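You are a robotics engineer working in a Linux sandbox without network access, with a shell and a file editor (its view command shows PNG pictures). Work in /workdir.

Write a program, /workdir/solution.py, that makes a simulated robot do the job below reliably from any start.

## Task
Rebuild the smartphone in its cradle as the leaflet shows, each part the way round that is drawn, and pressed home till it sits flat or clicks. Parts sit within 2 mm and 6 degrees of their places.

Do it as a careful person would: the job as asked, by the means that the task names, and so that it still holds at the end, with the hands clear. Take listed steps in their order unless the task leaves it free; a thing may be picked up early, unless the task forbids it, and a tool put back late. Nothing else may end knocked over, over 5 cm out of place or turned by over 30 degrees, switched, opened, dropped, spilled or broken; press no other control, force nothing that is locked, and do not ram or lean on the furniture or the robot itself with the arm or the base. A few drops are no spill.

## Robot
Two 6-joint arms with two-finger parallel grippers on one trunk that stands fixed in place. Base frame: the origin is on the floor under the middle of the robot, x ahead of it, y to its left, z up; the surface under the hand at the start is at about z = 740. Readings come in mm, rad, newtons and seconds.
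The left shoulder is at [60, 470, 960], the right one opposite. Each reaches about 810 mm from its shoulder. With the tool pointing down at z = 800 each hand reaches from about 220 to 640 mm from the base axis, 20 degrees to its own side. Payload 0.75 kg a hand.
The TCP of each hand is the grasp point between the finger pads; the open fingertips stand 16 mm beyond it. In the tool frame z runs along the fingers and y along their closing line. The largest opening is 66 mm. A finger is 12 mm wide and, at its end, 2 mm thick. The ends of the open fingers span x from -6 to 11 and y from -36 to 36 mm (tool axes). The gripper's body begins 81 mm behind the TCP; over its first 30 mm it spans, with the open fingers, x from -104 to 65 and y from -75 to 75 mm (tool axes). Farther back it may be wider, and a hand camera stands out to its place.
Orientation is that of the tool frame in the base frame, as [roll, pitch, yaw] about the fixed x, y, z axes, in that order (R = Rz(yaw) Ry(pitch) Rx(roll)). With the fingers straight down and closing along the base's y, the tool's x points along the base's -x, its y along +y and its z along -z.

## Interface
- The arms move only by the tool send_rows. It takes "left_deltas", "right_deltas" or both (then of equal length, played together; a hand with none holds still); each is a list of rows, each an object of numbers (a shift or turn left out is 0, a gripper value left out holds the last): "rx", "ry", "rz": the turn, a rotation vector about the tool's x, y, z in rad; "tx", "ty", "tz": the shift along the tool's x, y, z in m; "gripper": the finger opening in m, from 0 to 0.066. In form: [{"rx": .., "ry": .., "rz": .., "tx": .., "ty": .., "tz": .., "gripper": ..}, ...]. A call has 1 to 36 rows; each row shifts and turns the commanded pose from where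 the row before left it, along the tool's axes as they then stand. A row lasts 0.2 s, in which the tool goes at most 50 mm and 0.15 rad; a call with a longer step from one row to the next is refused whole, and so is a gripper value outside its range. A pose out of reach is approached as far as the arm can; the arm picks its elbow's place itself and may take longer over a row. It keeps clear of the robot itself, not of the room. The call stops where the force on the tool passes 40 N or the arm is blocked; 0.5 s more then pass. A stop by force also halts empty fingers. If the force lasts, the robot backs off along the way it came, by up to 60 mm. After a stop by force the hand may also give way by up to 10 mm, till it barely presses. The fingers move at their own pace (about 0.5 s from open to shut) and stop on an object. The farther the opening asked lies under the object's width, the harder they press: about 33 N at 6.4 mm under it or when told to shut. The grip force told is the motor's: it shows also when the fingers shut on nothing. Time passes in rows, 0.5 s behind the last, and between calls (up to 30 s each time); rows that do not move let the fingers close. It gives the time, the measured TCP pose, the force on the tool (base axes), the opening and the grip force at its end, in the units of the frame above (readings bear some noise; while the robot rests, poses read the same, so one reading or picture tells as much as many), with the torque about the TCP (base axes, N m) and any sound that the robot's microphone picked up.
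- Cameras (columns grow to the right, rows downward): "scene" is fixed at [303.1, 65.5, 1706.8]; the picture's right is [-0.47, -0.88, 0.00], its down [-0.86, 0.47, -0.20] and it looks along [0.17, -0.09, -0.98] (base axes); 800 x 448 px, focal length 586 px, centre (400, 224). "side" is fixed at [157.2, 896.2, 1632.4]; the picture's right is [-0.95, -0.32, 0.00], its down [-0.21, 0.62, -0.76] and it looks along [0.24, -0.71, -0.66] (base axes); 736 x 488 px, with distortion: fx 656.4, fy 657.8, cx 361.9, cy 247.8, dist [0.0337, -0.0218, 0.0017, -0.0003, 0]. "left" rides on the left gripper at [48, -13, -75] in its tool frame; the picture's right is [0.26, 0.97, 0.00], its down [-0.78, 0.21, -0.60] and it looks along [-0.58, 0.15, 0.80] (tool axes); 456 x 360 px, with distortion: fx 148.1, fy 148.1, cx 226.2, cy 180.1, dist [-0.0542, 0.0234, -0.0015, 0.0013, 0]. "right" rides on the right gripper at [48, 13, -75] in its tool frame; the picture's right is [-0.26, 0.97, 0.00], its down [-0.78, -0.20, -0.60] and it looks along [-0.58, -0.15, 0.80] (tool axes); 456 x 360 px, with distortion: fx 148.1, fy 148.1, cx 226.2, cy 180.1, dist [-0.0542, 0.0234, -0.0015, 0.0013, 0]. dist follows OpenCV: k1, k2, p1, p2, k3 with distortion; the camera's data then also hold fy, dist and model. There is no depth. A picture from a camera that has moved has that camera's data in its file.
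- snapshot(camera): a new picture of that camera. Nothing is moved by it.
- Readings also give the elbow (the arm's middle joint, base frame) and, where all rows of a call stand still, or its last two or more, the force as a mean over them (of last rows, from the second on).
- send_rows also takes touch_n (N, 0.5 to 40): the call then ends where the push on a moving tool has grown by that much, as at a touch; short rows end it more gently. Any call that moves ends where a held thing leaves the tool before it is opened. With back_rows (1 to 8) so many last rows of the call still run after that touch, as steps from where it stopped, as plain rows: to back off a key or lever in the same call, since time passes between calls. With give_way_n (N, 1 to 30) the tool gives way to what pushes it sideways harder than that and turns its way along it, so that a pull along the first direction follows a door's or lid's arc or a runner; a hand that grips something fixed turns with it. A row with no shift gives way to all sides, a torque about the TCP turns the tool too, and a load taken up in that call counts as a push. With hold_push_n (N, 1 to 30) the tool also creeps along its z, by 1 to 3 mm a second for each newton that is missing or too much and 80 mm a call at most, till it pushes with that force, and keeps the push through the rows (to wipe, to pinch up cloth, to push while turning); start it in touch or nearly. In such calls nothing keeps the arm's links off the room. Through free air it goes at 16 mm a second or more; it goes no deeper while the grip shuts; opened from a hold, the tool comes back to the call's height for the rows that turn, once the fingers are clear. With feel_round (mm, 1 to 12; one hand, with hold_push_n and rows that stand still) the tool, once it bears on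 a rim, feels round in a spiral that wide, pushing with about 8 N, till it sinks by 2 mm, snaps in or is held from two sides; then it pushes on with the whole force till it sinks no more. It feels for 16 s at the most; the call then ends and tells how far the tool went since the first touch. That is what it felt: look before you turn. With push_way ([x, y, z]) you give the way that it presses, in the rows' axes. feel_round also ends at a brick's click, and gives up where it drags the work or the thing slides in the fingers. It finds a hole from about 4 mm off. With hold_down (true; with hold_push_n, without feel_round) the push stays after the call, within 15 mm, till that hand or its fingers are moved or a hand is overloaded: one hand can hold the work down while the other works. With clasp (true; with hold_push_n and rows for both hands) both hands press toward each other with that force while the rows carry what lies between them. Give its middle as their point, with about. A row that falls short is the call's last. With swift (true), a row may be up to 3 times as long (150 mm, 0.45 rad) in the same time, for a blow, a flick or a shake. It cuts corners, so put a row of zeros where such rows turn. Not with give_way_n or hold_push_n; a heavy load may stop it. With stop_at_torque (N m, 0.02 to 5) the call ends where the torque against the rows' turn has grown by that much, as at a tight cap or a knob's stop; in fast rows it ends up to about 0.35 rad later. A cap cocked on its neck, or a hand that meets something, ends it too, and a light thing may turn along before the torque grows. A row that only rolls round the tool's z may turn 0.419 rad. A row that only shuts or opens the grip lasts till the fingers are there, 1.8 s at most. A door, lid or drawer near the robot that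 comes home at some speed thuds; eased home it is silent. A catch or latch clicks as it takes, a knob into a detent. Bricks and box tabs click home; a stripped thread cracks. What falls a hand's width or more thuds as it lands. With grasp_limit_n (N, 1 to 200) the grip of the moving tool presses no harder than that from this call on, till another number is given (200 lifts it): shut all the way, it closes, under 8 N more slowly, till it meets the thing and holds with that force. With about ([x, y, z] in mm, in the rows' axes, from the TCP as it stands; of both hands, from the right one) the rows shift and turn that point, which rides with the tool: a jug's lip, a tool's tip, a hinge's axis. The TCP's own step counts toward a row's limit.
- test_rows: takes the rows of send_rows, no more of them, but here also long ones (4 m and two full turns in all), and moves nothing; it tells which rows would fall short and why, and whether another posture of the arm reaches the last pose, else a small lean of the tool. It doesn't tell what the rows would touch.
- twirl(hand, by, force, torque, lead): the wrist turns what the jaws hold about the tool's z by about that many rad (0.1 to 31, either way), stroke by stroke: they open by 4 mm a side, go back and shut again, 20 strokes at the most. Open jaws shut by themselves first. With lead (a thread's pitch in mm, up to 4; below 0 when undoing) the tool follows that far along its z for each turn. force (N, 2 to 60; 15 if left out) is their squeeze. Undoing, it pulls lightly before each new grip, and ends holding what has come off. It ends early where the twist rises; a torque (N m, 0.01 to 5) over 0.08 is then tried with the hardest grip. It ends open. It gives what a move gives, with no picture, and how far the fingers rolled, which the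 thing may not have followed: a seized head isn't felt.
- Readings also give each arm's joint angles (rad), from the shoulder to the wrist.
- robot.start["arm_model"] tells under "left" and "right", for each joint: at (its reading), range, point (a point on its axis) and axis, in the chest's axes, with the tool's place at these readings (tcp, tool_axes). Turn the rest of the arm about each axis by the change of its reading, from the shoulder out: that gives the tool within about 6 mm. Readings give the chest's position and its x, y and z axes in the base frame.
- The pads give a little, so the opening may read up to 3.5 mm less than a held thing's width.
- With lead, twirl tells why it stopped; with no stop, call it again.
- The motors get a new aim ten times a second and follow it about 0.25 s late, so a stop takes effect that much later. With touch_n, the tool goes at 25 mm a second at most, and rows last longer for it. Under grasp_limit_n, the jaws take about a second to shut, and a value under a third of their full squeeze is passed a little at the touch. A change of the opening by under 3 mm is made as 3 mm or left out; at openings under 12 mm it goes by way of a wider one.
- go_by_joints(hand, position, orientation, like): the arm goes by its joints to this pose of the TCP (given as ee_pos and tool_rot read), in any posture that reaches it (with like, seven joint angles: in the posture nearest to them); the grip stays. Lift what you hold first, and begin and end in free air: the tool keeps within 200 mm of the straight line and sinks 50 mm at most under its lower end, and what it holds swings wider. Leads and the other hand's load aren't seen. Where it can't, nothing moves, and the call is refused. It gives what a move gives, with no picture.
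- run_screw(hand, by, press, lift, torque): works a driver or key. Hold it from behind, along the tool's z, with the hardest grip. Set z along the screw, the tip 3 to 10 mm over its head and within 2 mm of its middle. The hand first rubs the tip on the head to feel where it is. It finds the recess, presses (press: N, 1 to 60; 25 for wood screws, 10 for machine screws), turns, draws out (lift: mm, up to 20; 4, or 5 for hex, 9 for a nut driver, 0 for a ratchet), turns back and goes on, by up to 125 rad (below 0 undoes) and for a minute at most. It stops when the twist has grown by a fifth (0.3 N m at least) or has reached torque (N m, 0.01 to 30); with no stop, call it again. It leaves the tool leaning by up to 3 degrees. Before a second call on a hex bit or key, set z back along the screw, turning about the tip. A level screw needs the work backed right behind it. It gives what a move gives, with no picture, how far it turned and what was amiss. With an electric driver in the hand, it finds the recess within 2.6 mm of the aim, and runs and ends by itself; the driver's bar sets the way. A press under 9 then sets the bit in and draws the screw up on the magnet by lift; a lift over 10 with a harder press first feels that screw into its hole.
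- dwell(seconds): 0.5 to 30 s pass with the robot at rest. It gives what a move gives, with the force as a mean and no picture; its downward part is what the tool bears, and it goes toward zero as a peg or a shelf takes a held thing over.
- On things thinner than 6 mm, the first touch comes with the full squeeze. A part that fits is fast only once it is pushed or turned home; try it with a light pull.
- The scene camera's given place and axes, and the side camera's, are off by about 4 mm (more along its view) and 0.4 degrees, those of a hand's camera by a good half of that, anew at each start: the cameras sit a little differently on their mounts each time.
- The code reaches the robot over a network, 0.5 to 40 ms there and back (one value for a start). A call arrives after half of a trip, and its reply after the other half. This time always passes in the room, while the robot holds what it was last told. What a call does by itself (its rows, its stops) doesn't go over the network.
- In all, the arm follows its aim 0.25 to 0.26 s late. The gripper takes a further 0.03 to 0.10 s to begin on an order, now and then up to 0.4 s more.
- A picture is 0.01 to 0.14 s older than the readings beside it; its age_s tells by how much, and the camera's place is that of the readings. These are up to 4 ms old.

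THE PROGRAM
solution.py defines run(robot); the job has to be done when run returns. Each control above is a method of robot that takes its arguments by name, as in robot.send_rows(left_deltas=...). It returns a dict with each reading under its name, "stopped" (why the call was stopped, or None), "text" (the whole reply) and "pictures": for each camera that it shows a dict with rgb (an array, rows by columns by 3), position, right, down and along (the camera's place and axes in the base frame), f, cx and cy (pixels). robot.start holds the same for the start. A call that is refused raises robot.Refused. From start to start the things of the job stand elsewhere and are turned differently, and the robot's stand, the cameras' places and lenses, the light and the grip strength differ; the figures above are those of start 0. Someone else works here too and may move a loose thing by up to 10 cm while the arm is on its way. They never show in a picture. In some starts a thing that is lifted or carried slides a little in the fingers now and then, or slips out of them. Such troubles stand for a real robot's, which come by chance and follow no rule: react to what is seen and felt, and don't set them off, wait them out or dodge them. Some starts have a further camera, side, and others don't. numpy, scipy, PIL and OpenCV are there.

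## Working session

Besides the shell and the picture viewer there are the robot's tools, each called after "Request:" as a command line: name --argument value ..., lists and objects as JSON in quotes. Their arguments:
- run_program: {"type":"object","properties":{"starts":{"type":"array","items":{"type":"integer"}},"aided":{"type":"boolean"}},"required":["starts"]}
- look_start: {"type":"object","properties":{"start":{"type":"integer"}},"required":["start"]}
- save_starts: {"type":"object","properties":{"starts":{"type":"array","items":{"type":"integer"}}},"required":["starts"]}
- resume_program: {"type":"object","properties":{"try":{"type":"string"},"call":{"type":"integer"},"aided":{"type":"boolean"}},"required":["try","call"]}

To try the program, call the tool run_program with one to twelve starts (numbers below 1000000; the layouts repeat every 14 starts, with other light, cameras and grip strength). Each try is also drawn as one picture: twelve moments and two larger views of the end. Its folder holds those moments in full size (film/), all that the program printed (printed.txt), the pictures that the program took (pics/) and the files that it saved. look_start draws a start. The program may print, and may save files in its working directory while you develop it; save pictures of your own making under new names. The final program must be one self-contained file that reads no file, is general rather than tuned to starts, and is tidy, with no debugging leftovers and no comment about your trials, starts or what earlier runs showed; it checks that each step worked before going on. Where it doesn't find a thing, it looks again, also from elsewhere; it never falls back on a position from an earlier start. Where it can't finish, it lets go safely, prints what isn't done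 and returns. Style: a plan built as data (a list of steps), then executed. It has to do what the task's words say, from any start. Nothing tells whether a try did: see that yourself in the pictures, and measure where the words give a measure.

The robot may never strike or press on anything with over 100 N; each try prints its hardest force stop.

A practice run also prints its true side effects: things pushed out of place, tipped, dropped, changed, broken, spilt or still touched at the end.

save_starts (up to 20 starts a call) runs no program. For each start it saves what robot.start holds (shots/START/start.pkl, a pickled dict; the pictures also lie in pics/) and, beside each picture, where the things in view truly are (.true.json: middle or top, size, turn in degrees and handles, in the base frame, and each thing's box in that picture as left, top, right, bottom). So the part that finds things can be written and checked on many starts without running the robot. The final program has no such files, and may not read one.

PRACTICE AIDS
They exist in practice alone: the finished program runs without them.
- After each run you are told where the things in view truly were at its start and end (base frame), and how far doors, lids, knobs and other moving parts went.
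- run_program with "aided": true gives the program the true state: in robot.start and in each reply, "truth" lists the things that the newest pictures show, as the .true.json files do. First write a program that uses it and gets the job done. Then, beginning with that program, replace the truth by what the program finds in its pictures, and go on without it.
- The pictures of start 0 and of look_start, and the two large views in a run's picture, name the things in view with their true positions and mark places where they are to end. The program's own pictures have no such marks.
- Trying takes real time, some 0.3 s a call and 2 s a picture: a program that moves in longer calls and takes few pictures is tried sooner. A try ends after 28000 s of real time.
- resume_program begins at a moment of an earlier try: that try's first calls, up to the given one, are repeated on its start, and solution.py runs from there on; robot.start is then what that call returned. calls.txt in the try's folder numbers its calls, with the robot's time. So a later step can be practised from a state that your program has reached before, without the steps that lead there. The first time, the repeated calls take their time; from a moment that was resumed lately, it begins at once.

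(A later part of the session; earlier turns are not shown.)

Request:
run_program --starts '[148,149,150,151,152,153,154,155,156,157]'

```text
start 148: the program ran to its end; ended at 1149 s after 670 calls; force stops 0; side effects: none; picture: runs/103_start148/film.png
truly, at the start (base frame, mm): screen frame middle [553.0, 155.0, 756.0], turned -75.0 degrees; earpiece middle [607.0, -311.0, 755.0], turned -93.0 degrees; loudspeaker middle [559.0, -184.0, 756.0], turned -93.0 degrees; vibration unit middle [553.0, -308.0, 756.0], turned -93.0 degrees; main board middle [421.0, 120.0, 755.0], turned -75.0 degrees; flat battery pack middle [398.0, 207.0, 756.0], turned -75.0 degrees; main camera middle [614.0, -187.0, 756.0], turned -93.0 degrees; wide camera middle [611.0, -249.0, 756.0], turned -93.0 degrees; charging socket block middle [556.0, -246.0, 756.0], turned -93.0 degrees; chip shield middle [503.0, -208.0, 754.0], turned -93.0 degrees; card reader middle [499.0, -278.0, 754.0], turned -93.0 degrees; board cover middle [446.0, -195.0, 754.0], turned -93.0 degrees; speaker cover middle [442.0, -285.0, 754.0], turned -93.0 degrees; back cover middle [510.0, 272.0, 750.0], turned 53.0 degrees; wide parts mat middle [491.0, 185.0, 746.0], turned -75.0 degrees; module mat middle [526.0, -244.0, 746.0], turned -93.0 degrees
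truly, at the end (base frame, mm): screen frame middle [540.0, -55.0, 761.0], turned -90.0 degrees; earpiece middle [596.0, -72.0, 764.0], turned -90.0 degrees; loudspeaker middle [489.0, -40.0, 765.0], turned -90.0 degrees; vibration unit middle [488.0, -76.0, 765.0], turned -90.0 degrees; main board middle [572.0, -55.0, 764.0], turned -90.0 degrees; flat battery pack middle [529.0, -55.0, 765.0], turned -90.0 degrees; main camera middle [594.0, -35.0, 766.0], turned -90.0 degrees; wide camera middle [595.0, -52.0, 765.0], turned -91.0 degrees; charging socket block middle [488.0, -61.0, 765.0], turned -91.0 degrees; chip shield middle [572.0, -43.0, 766.0], turned -91.0 degrees; card reader middle [572.0, -69.0, 766.0], turned -91.0 degrees; board cover middle [572.0, -55.0, 768.0], turned -91.0 degrees; speaker cover middle [488.0, -55.0, 768.0], turned -90.0 degrees; back cover middle [540.0, -55.0, 766.0], turned -90.0 degrees; power button middle [385.0, 470.0, 754.0], turned -90.0 degrees; top cap middle [444.0, 505.0, 751.0], turned -90.0 degrees

start 149: the program ran to its end; ended at 1470 s after 823 calls; force stops 0; side effects: none; picture: runs/103_start149/film.png
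truly, at the start (base frame, mm): screen frame middle [531.0, 227.0, 756.0], turned -88.0 degrees; earpiece middle [579.0, -154.0, 755.0], turned -87.0 degrees; loudspeaker middle [518.0, -33.0, 756.0], turned -87.0 degrees; vibration unit middle [524.0, -157.0, 756.0], turned -87.0 degrees; main board middle [394.0, 222.0, 755.0], turned -88.0 degrees; flat battery pack middle [391.0, 312.0, 756.0], turned -88.0 degrees; main camera middle [573.0, -30.0, 756.0], turned -87.0 degrees; wide camera middle [576.0, -92.0, 756.0], turned -87.0 degrees; charging socket block middle [521.0, -95.0, 756.0], turned -87.0 degrees; chip shield middle [464.0, -63.0, 754.0], turned -87.0 degrees; card reader middle [468.0, -133.0, 754.0], turned -87.0 degrees; board cover middle [407.0, -56.0, 754.0], turned -87.0 degrees; speaker cover middle [412.0, -146.0, 754.0], turned -87.0 degrees; back cover middle [514.0, 391.0, 749.0], turned -15.0 degrees; wide parts mat middle [477.0, 270.0, 746.0], turned -88.0 degrees; module mat middle [491.0, -96.0, 746.0], turned -87.0 degrees
truly, at the end (base frame, mm): screen frame middle [540.0, 95.0, 761.0], turned -90.0 degrees; earpiece middle [596.0, 77.0, 764.0], turned -90.0 degrees; loudspeaker middle [489.0, 110.0, 765.0], turned -90.0 degrees; vibration unit middle [489.0, 73.0, 765.0], turned -90.0 degrees; main board middle [572.0, 95.0, 764.0], turned -90.0 degrees; flat battery pack middle [529.0, 95.0, 765.0], turned -90.0 degrees; main camera middle [594.0, 114.0, 766.0], turned -90.0 degrees; wide camera middle [595.0, 98.0, 765.0], turned -91.0 degrees; charging socket block middle [489.0, 89.0, 765.0], turned -90.0 degrees; chip shield middle [572.0, 106.0, 766.0], turned -92.0 degrees; board cover middle [572.0, 95.0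, 768.0], turned -90.0 degrees; speaker cover middle [489.0, 95.0, 768.0], turned -90.0 degrees; back cover middle [540.0, 95.0, 766.0], turned -90.0 degrees; wide plug middle [354.0, -408.0, 744.0], turned -90.0 degrees; wide parts mat middle [477.0, 270.0, 746.0], turned -88.0 degrees; charging lead middle [266.0, -461.0, 742.0]

start 150: the program ran to its end; ended at 1333 s after 763 calls; force stops 0; side effects: none; picture: runs/103_start150/film.png
truly, at the start (base frame, mm): screen frame middle [549.0, 208.0, 756.0], turned -69.0 degrees; earpiece middle [535.0, -189.0, 755.0], turned -98.0 degrees; loudspeaker middle [499.0, -58.0, 756.0], turned -98.0 degrees; vibration unit middle [481.0, -181.0, 756.0], turned -98.0 degrees; main board middle [421.0, 159.0, 755.0], turned -69.0 degrees; flat battery pack middle [390.0, 244.0, 756.0], turned -69.0 degrees; main camera middle [553.0, -66.0, 756.0], turned -98.0 degrees; wide camera middle [544.0, -127.0, 756.0], turned -98.0 degrees; charging socket block middle [490.0, -120.0, 756.0], turned -98.0 degrees; chip shield middle [440.0, -77.0, 754.0], turned -98.0 degrees; card reader middle [430.0, -146.0, 754.0], turned -98.0 degrees; board cover middle [386.0, -59.0, 754.0], turned -98.0 degrees; speaker cover middle [373.0, -148.0, 754.0], turned -98.0 degrees; back cover middle [519.0, 349.0, 750.0], turned -104.0 degrees; module mat middle [460.0, -115.0, 746.0], turned -98.0 degrees; wide plug middle [355.0, -458.0, 744.0], turned -90.0 degrees
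truly, at the end (base frame, mm): screen frame middle [540.0, 45.0, 761.0], turned -90.0 degrees; earpiece middle [596.0, 27.0, 764.0], turned -89.0 degrees; loudspeaker middle [488.0, 60.0, 765.0], turned -90.0 degrees; vibration unit middle [488.0, 23.0, 765.0], turned -90.0 degrees; main board middle [572.0, 45.0, 764.0], turned -90.0 degrees; flat battery pack middle [529.0, 45.0, 765.0], turned -90.0 degrees; main camera middle [594.0, 65.0, 766.0], turned -89.0 degrees; wide camera middle [595.0, 48.0, 765.0], turned -90.0 degrees; charging socket block middle [488.0, 39.0, 765.0], turned -91.0 degrees; chip shield middle [572.0, 56.0, 766.0], turned -90.0 degrees; card reader middle [572.0, 31.0, 766.0], turned -90.0 degrees; board cover middle [572.0, 45.0, 768.0], turned -90.0 degrees; speaker cover middle [488.0, 45.0, 768.0], turned -90.0 degrees; back cover middle [540.0, 45.0, 766.0], turned -90.0 degrees; wide plug middle [355.0, -458.0, 744.0], turned -90.0 degrees; wide parts mat middle [485.0, 232.0, 746.0], turned -69.0 degrees

start 151: the program ran to its end; ended at 1363 s after 776 calls; force stops 0; side effects: none; picture: runs/103_start151/film.png
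truly, at the start (base frame, mm): screen frame middle [533.0, 211.0, 756.0], turned -79.0 degrees; earpiece middle [618.0, -237.0, 755.0], turned -80.0 degrees; loudspeaker middle [542.0, -124.0, 756.0], turned -80.0 degrees; vibration unit middle [564.0, -246.0, 756.0], turned -80.0 degrees; main board middle [398.0, 185.0, 755.0], turned -79.0 degrees; flat battery pack middle [381.0, 274.0, 756.0], turned -79.0 degrees; main camera middle [596.0, -115.0, 756.0], turned -80.0 degrees; wide camera middle [607.0, -176.0, 756.0], turned -80.0 degrees; charging socket block middle [553.0, -185.0, 756.0], turned -80.0 degrees; chip shield middle [493.0, -161.0, 754.0], turned -80.0 degrees; card reader middle [505.0, -230.0, 754.0], turned -80.0 degrees; board cover middle [435.0, -161.0, 754.0], turned -80.0 degrees; speaker cover middle [451.0, -250.0, 754.0], turned -80.0 degrees; back cover middle [471.0, 386.0, 748.0], turned 10.0 degrees; module mat middle [523.0, -191.0, 746.0], turned -80.0 degrees; wide plug middle [354.0, -458.0, 744.0], turned -90.0 degrees
truly, at the end (base frame, mm): screen frame middle [540.0, 45.0, 761.0], turned -90.0 degrees; earpiece middle [596.0, 27.0, 764.0], turned -90.0 degrees; loudspeaker middle [489.0, 60.0, 765.0], turned -90.0 degrees; vibration unit middle [488.0, 24.0, 765.0], turned -90.0 degrees; main board middle [572.0, 45.0, 764.0], turned -90.0 degrees; flat battery pack middle [528.0, 45.0, 765.0], turned -90.0 degrees; main camera middle [594.0, 64.0, 766.0], turned -90.0 degrees; wide camera middle [595.0, 48.0, 765.0], turned -91.0 degrees; charging socket block middle [488.0, 39.0, 765.0], turned -90.0 degrees; chip shield middle [572.0, 56.0, 766.0], turned -92.0 degrees; card reader middle [572.0, 31.0,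 766.0], turned -91.0 degrees; board cover middle [572.0, 45.0, 768.0], turned -90.0 degrees; speaker cover middle [488.0, 45.0, 768.0], turned -89.0 degrees; back cover middle [540.0, 45.0, 766.0], turned -90.0 degrees; wide plug middle [354.0, -458.0, 744.0], turned -90.0 degrees; wide parts mat middle [473.0, 245.0, 746.0], turned -79.0 degrees

start 152: the program ran to its end; ended at 1296 s after 733 calls; force stops 0; side effects: none; picture: runs/103_start152/film.png
truly, at the start (base frame, mm): screen frame middle [522.0, 227.0, 756.0], turned -100.0 degrees; earpiece middle [538.0, -220.0, 755.0], turned -104.0 degrees; loudspeaker middle [515.0, -86.0, 756.0], turned -104.0 degrees; vibration unit middle [484.0, -207.0, 756.0], turned -104.0 degrees; main board middle [387.0, 252.0, 755.0], turned -100.0 degrees; flat battery pack middle [403.0, 340.0, 756.0], turned -100.0 degrees; main camera middle [568.0, -100.0, 756.0], turned -104.0 degrees; wide camera middle [553.0, -160.0, 756.0], turned -104.0 degrees; charging socket block middle [499.0, -146.0, 756.0], turned -104.0 degrees; chip shield middle [455.0, -99.0, 754.0], turned -104.0 degrees; card reader middle [438.0, -167.0, 754.0], turned -104.0 degrees; board cover middle [402.0, -75.0, 754.0], turned -104.0 degrees; speaker cover middle [380.0, -162.0, 754.0], turned -104.0 degrees; back cover middle [548.0, 382.0, 749.0], turned -79.0 degrees; wide parts mat middle [479.0, 281.0, 746.0], turned -100.0 degrees; module mat middle [470.0, -139.0, 746.0], turned -104.0 degrees
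truly, at the end (base frame, mm): screen frame middle [540.0, 45.0, 761.0], turned -90.0 degrees; earpiece middle [596.0, 27.0, 764.0], turned -90.0 degrees; loudspeaker middle [489.0, 60.0, 765.0], turned -90.0 degrees; vibration unit middle [489.0, 23.0, 765.0], turned -90.0 degrees; main board middle [572.0, 45.0, 764.0], turned -90.0 degrees; flat battery pack middle [529.0, 45.0, 765.0], turned -90.0 degrees; main camera middle [594.0, 64.0, 766.0], turned -90.0 degrees; wide camera middle [595.0, 48.0, 765.0], turned -91.0 degrees; charging socket block middle [489.0, 39.0, 765.0], turned -90.0 degrees; chip shield middle [572.0, 56.0, 766.0], turned -91.0 degrees; card reader middle [572.0, 31.0, 766.0], turned -90.0 degrees; board cover middle [572.0, 45.0, 768.0], turned -91.0 degrees; speaker cover middle [489.0, 45.0, 768.0], turned -89.0 degrees; back cover middle [540.0, 45.0, 766.0], turned -90.0 degrees; wide plug middle [354.0, -458.0, 744.0], turned -90.0 degrees; wide parts mat middle [479.0, 281.0, 746.0], turned -100.0 degrees

start 153: the program ran to its end; ended at 1371 s after 768 calls; force stops 0; side effects: none; picture: runs/103_start153/film.png
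truly, at the start (base frame, mm): screen frame middle [551.0, 245.0, 756.0], turned -99.0 degrees; earpiece middle [560.0, -238.0, 755.0], turned -93.0 degrees; loudspeaker middle [510.0, -111.0, 756.0], turned -93.0 degrees; vibration unit middle [505.0, -235.0, 756.0], turned -93.0 degrees; main board middle [415.0, 266.0, 755.0], turned -99.0 degrees; flat battery pack middle [429.0, 355.0, 756.0], turned -99.0 degrees; main camera middle [565.0, -114.0, 756.0], turned -93.0 degrees; wide camera middle [562.0, -176.0, 756.0], turned -93.0 degrees; charging socket block middle [507.0, -173.0, 756.0], turned -93.0 degrees; chip shield middle [454.0, -136.0, 754.0], turned -93.0 degrees; card reader middle [451.0, -206.0, 754.0], turned -93.0 degrees; board cover middle [398.0, -123.0, 754.0], turned -93.0 degrees; speaker cover middle [393.0, -213.0, 754.0], turned -93.0 degrees; back cover middle [602.0, 405.0, 748.0], turned 37.0 degrees; module mat middle [477.0, -172.0, 746.0], turned -93.0 degrees; wide plug middle [355.0, -458.0, 744.0], turned -90.0 degrees
truly, at the end (base frame, mm): screen frame middle [540.0, 45.0, 761.0], turned -90.0 degrees; earpiece middle [596.0, 27.0, 764.0], turned -90.0 degrees; loudspeaker middle [489.0, 61.0, 765.0], turned -89.0 degrees; vibration unit middle [488.0, 24.0, 765.0], turned -90.0 degrees; main board middle [572.0, 45.0, 764.0], turned -90.0 degrees; flat battery pack middle [529.0, 45.0, 765.0], turned -90.0 degrees; main camera middle [594.0, 65.0, 766.0], turned -90.0 degrees; wide camera middle [595.0, 48.0, 765.0], turned -90.0 degrees; charging socket block middle [489.0, 39.0, 765.0], turned -92.0 degrees; chip shield middle [572.0, 56.0, 766.0], turned -90.0 degrees; card reader middle [572.0, 31.0,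 766.0], turned -91.0 degrees; board cover middle [572.0, 45.0, 768.0], turned -90.0 degrees; speaker cover middle [489.0, 45.0, 768.0], turned -90.0 degrees; back cover middle [540.0, 45.0, 766.0], turned -90.0 degrees; wide plug middle [355.0, -458.0, 744.0], turned -90.0 degrees; wide parts mat middle [506.0, 297.0, 746.0], turned -99.0 degrees

start 154: the program ran to its end; ended at 1360 s after 749 calls; force stops 0; side effects: none; picture: runs/103_start154/film.png
truly, at the start (base frame, mm): screen frame middle [553.0, 212.0, 756.0], turned -92.0 degrees; earpiece middle [559.0, -226.0, 755.0], turned -86.0 degrees; loudspeaker middle [496.0, -106.0, 756.0], turned -86.0 degrees; vibration unit middle [504.0, -230.0, 756.0], turned -86.0 degrees; main board middle [416.0, 217.0, 755.0], turned -92.0 degrees; flat battery pack middle [420.0, 307.0, 756.0], turned -92.0 degrees; main camera middle [551.0, -103.0, 756.0], turned -86.0 degrees; wide camera middle [555.0, -164.0, 756.0], turned -86.0 degrees; charging socket block middle [500.0, -168.0, 756.0], turned -86.0 degrees; chip shield middle [443.0, -137.0, 754.0], turned -86.0 degrees; card reader middle [447.0, -207.0, 754.0], turned -86.0 degrees; board cover middle [385.0, -131.0, 754.0], turned -86.0 degrees; speaker cover middle [391.0, -220.0, 754.0], turned -86.0 degrees; back cover middle [400.0, 62.0, 744.0], turned 5.0 degrees; module mat middle [470.0, -170.0, 746.0], turned -86.0 degrees; wide parts mat middle [503.0, 259.0, 746.0], turned -92.0 degrees
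truly, at the end (base frame, mm): screen frame middle [540.0, 45.0, 761.0], turned -90.0 degrees; earpiece middle [596.0, 27.0, 764.0], turned -90.0 degrees; loudspeaker middle [488.0, 60.0, 765.0], turned -90.0 degrees; vibration unit middle [488.0, 24.0, 765.0], turned -90.0 degrees; main board middle [572.0, 45.0, 764.0], turned -90.0 degrees; flat battery pack middle [529.0, 45.0, 765.0], turned -90.0 degrees; main camera middle [594.0, 64.0, 766.0], turned -90.0 degrees; wide camera middle [595.0, 48.0, 765.0], turned -91.0 degrees; charging socket block middle [488.0, 39.0, 765.0], turned -90.0 degrees; chip shield middle [572.0, 56.0, 766.0], turned -91.0 degrees; card reader middle [572.0, 31.0, 766.0], turned -89.0 degrees; board cover middle [572.0, 45.0, 768.0], turned -90.0 degrees; speaker cover middle [488.0, 45.0, 768.0], turned -90.0 degrees; back cover middle [540.0, 45.0, 766.0], turned -90.0 degrees; wide plug middle [354.0, -458.0, 744.0], turned -90.0 degrees; wide parts mat middle [503.0, 259.0, 746.0], turned -92.0 degrees

start 155: the program ran to its end; ended at 269 s after 129 calls; force stops 0; side effects: none; picture: runs/103_start155/film.png
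truly, at the start (base frame, mm): screen frame middle [525.0, 181.0, 756.0], turned -90.0 degrees; earpiece middle [600.0, -229.0, 755.0], turned -86.0 degrees; loudspeaker middle [536.0, -109.0, 756.0], turned -86.0 degrees; vibration unit middle [545.0, -233.0, 756.0], turned -86.0 degrees; main board middle [388.0, 181.0, 755.0], turned -90.0 degrees; flat battery pack middle [388.0, 271.0, 756.0], turned -90.0 degrees; main camera middle [591.0, -105.0, 756.0], turned -86.0 degrees; wide camera middle [595.0, -167.0, 756.0], turned -86.0 degrees; charging socket block middle [540.0, -171.0, 756.0], turned -86.0 degrees; chip shield middle [483.0, -140.0, 754.0], turned -86.0 degrees; card reader middle [488.0, -210.0, 754.0], turned -86.0 degrees; board cover middle [425.0, -134.0, 754.0], turned -86.0 degrees; speaker cover middle [432.0, -224.0, 754.0], turned -86.0 degrees; back cover middle [562.0, 311.0, 750.0], turned 135.0 degrees; wide parts mat middle [473.0, 226.0, 746.0], turned -90.0 degrees; module mat middle [510.0, -173.0, 746.0], turned -86.0 degrees
truly, at the end (base frame, mm): screen frame middle [540.0, 45.0, 761.0], turned -90.0 degrees; earpiece middle [582.0, 30.0, 767.0], turned -179.0 degrees; loudspeaker middle [536.0, -109.0, 756.0], turned -86.0 degrees; vibration unit middle [545.0, -233.0, 756.0], turned -86.0 degrees; main board middle [388.0, 181.0, 755.0], turned -90.0 degrees; flat battery pack middle [388.0, 271.0, 756.0], turned -90.0 degrees; main camera middle [591.0, -105.0, 756.0], turned -86.0 degrees; wide camera middle [595.0, -167.0, 756.0], turned -86.0 degrees; charging socket block middle [540.0, -171.0, 756.0], turned -86.0 degrees; chip shield middle [483.0, -140.0, 754.0], turned -86.0 degrees; card reader middle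 [488.0, -210.0, 754.0], turned -86.0 degrees; board cover middle [425.0, -134.0, 754.0], turned -86.0 degrees; speaker cover middle [432.0, -224.0, 754.0], turned -86.0 degrees; back cover middle [562.0, 311.0, 750.0], turned 135.0 degrees; wide plug middle [355.0, -458.0, 744.0], turned -90.0 degrees; wide parts mat middle [473.0, 226.0, 746.0], turned -90.0 degrees
Stopped: the earpiece could not be fitted. Not fitted: earpiece, wide camera, main camera, vibration unit, loudspeaker, charging socket, main board, card reader, chip shield, battery, speaker cover, board cover, back cover

start 156: the program ran to its end; ended at 1164 s after 694 calls; force stops 0; side effects: none; picture: runs/103_start156/film.png
truly, at the start (base frame, mm): screen frame middle [552.0, 103.0, 756.0], turned -78.0 degrees; earpiece middle [548.0, -359.0, 755.0], turned -104.0 degrees; loudspeaker middle [526.0, -225.0, 756.0], turned -104.0 degrees; vibration unit middle [495.0, -345.0, 756.0], turned -104.0 degrees; main board middle [418.0, 75.0, 755.0], turned -78.0 degrees; flat battery pack middle [400.0, 163.0, 756.0], turned -78.0 degrees; main camera middle [579.0, -239.0, 756.0], turned -104.0 degrees; wide camera middle [564.0, -299.0, 756.0], turned -104.0 degrees; charging socket block middle [510.0, -285.0, 756.0], turned -104.0 degrees; chip shield middle [466.0, -238.0, 754.0], turned -104.0 degrees; card reader middle [448.0, -306.0, 754.0], turned -104.0 degrees; board cover middle [413.0, -214.0, 754.0], turned -104.0 degrees; speaker cover middle [391.0, -301.0, 754.0], turned -104.0 degrees; back cover middle [525.0, 219.0, 750.0], turned -93.0 degrees; wide parts mat middle [492.0, 136.0, 746.0], turned -78.0 degrees; module mat middle [481.0,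 -278.0, 746.0], turned -104.0 degrees
truly, at the end (base frame, mm): screen frame middle [540.0, -55.0, 761.0], turned -90.0 degrees; earpiece middle [596.0, -73.0, 764.0], turned -90.0 degrees; loudspeaker middle [488.0, -39.0, 765.0], turned -90.0 degrees; vibration unit middle [488.0, -76.0, 765.0], turned -90.0 degrees; main board middle [572.0, -55.0, 764.0], turned -90.0 degrees; flat battery pack middle [528.0, -55.0, 765.0], turned -90.0 degrees; main camera middle [594.0, -35.0, 766.0], turned -91.0 degrees; wide camera middle [595.0, -52.0, 765.0], turned -92.0 degrees; charging socket block middle [488.0, -60.0, 765.0], turned -90.0 degrees; chip shield middle [572.0, -44.0, 766.0], turned -90.0 degrees; card reader middle [572.0, -69.0, 766.0], turned -90.0 degrees; board cover middle [572.0, -55.0, 768.0], turned -91.0 degrees; speaker cover middle [488.0, -55.0, 768.0], turned -90.0 degrees; back cover middle [540.0, -55.0, 766.0], turned -90.0 degrees; module mat middle [481.0, -278.0, 746.0], turned -104.0 degrees; top cap middle [444.0, 505.0, 751.0], turned -90.0 degrees

start 157: the program ran to its end; ended at 1211 s after 679 calls; force stops 0; side effects: none; picture: runs/103_start157/film.png
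truly, at the start (base frame, mm): screen frame middle [570.0, 210.0, 756.0], turned -80.0 degrees; earpiece middle [604.0, -277.0, 755.0], turned -97.0 degrees; loudspeaker middle [564.0, -147.0, 756.0], turned -97.0 degrees; vibration unit middle [549.0, -270.0, 756.0], turned -97.0 degrees; main board middle [435.0, 186.0, 755.0], turned -80.0 degrees; flat battery pack middle [419.0, 274.0, 756.0], turned -80.0 degrees; main camera middle [619.0, -154.0, 756.0], turned -97.0 degrees; wide camera middle [611.0, -216.0, 756.0], turned -97.0 degrees; charging socket block middle [557.0, -209.0, 756.0], turned -97.0 degrees; chip shield middle [506.0, -167.0, 754.0], turned -97.0 degrees; card reader middle [498.0, -237.0, 754.0], turned -97.0 degrees; board cover middle [451.0, -151.0, 754.0], turned -97.0 degrees; speaker cover middle [440.0, -240.0, 754.0], turned -97.0 degrees; back cover middle [595.0, 354.0, 748.0], turned 80.0 degrees; wide parts mat middle [510.0, 245.0, 746.0], turned -80.0 degrees; module mat middle [527.0, -205.0, 746.0], turned -97.0 degrees
truly, at the end (base frame, mm): screen frame middle [540.0, 45.0, 761.0], turned -90.0 degrees; earpiece middle [596.0, 27.0, 764.0], turned -90.0 degrees; loudspeaker middle [488.0, 60.0, 765.0], turned -90.0 degrees; vibration unit middle [488.0, 24.0, 765.0], turned -90.0 degrees; main board middle [572.0, 44.0, 764.0], turned -90.0 degrees; flat battery pack middle [528.0, 45.0, 765.0], turned -90.0 degrees; main camera middle [594.0, 64.0, 766.0], turned -90.0 degrees; wide camera middle [595.0, 48.0, 765.0], turned -90.0 degrees; charging socket block middle [488.0, 39.0, 765.0], turned -90.0 degrees; chip shield middle [572.0, 56.0, 766.0], turned -91.0 degrees; card reader middle [572.0, 30.0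, 766.0], turned -90.0 degrees; board cover middle [572.0, 45.0, 768.0], turned -90.0 degrees; speaker cover middle [488.0, 45.0, 768.0], turned -90.0 degrees; back cover middle [540.0, 45.0, 766.0], turned -90.0 degrees; wide plug middle [354.0, -458.0, 744.0], turned -90.0 degrees; wide parts mat middle [510.0, 245.0, 746.0], turned -80.0 degrees
```

```bash
cd /workdir && cmp solution.py tmp/solution_103.py && wc solution.py && ls runs | grep '^103' && for d in runs/103_*; do echo "== $d: calls $(wc -l < $d/calls.txt) ; left-the-tool $(grep -c 'left the tool' $d/calls.txt) ; thud $(grep -ci 'thud' $d/calls.txt)"; cat $d/printed.txt | head -5; done; ls runs/103_start155; head -5 runs/103_start155/calls.txt
```

```text
 1698 11388 91518 solution.py
103_start148
103_start149
103_start150
103_start151
103_start152
103_start153
103_start154
103_start155
103_start156
103_start157
== runs/103_start148: calls 670 ; left-the-tool 0 ; thud 0
== runs/103_start149: calls 823 ; left-the-tool 0 ; thud 0
== runs/103_start150: calls 763 ; left-the-tool 0 ; thud 0
== runs/103_start151: calls 776 ; left-the-tool 0 ; thud 0
== runs/103_start152: calls 733 ; left-the-tool 0 ; thud 0
== runs/103_start153: calls 768 ; left-the-tool 0 ; thud 0
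== runs/103_start154: calls 749 ; left-the-tool 0 ; thud 0
== runs/103_start155: calls 129 ; left-the-tool 0 ; thud 0
Stopped: the earpiece could not be fitted. Not fitted: earpiece, wide camera, main camera, vibration unit, loudspeaker, charging socket, main board, card reader, chip shield, battery, speaker cover, board cover, back cover
== runs/103_start156: calls 694 ; left-the-tool 0 ; thud 0
== runs/103_start157: calls 679 ; left-the-tool 0 ; thud 0
calls.txt
film
film.png
pics
printed.txt
solution.py
1 6.9 s send_rows
2 14.5 s send_rows
3 14.5 s snapshot
4 18.7 s send_rows
5 18.8 s snapshot
```

```bash
cd /workdir && ls src dev tmp | head -120 && wc -l src/*.py
```

```text
dev:
__pycache__
arm0.py
base.py
cam.py
cell.py
core.py
dbg.py
edit.py
geo.py
kin.py
model.py
offline.py
plot.py
skills.py
vis.py

src:
a_head.py
b_models.py
c_match.py
d_arm.py
e_sight.py
f_job.py
z_debug.py

tmp:
PG.pkl
a.png
a1.py
acc_036_start16.pkl
acc_036_start23.pkl
args.txt
b.png
b1.py
bite.py
bk.py
bt1.py
c.png
c1.py
c2.py
c3.py
c4.py
c5.py
cases.pkl
crop.py
d1.py
dr.py
dr2.py
dr3.py
e.py
e1.py
e2.py
e3.py
e4.py
e5.py
e_nudge.py
e_sight_before.py
e_watch.py
ed.py
f1.py
f2.pkl
f2.py
f3.pkl
f3.py
f4.py
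f5.py
flip1.py
fp1.py
fp2.py
g0.py
g1.py
g2.py
g3.py
g4.py
h1.py
hold.py
hold2.py
hold3.py
hold4.py
ins.py
k1.pkl
k1.py
k2.py
k3.py
like.py
m1.py
m2.py
m3.py
m4.py
m5.py
mont.py
o0.txt
o1.py
o1.txt
o2.py
o3.py
o4.py
o5.py
o6.py
o7.py
o8.py
oc.py
oe.py
oe2.py
oy.py
p1.py
p2.py
p3.py
p4.py
part_bcov.png
part_ear.png
part_loud.png
part_main.png
part_reader.png
part_scov.png
part_shield.png
part_sock.png
part_vib.png
part_wide.png
    72 src/a_head.py
   200 src/b_models.py
   257 src/c_match.py
   298 src/d_arm.py
   190 src/e_sight.py
   711 src/f_job.py
    74 src/z_debug.py
  1802 total
```

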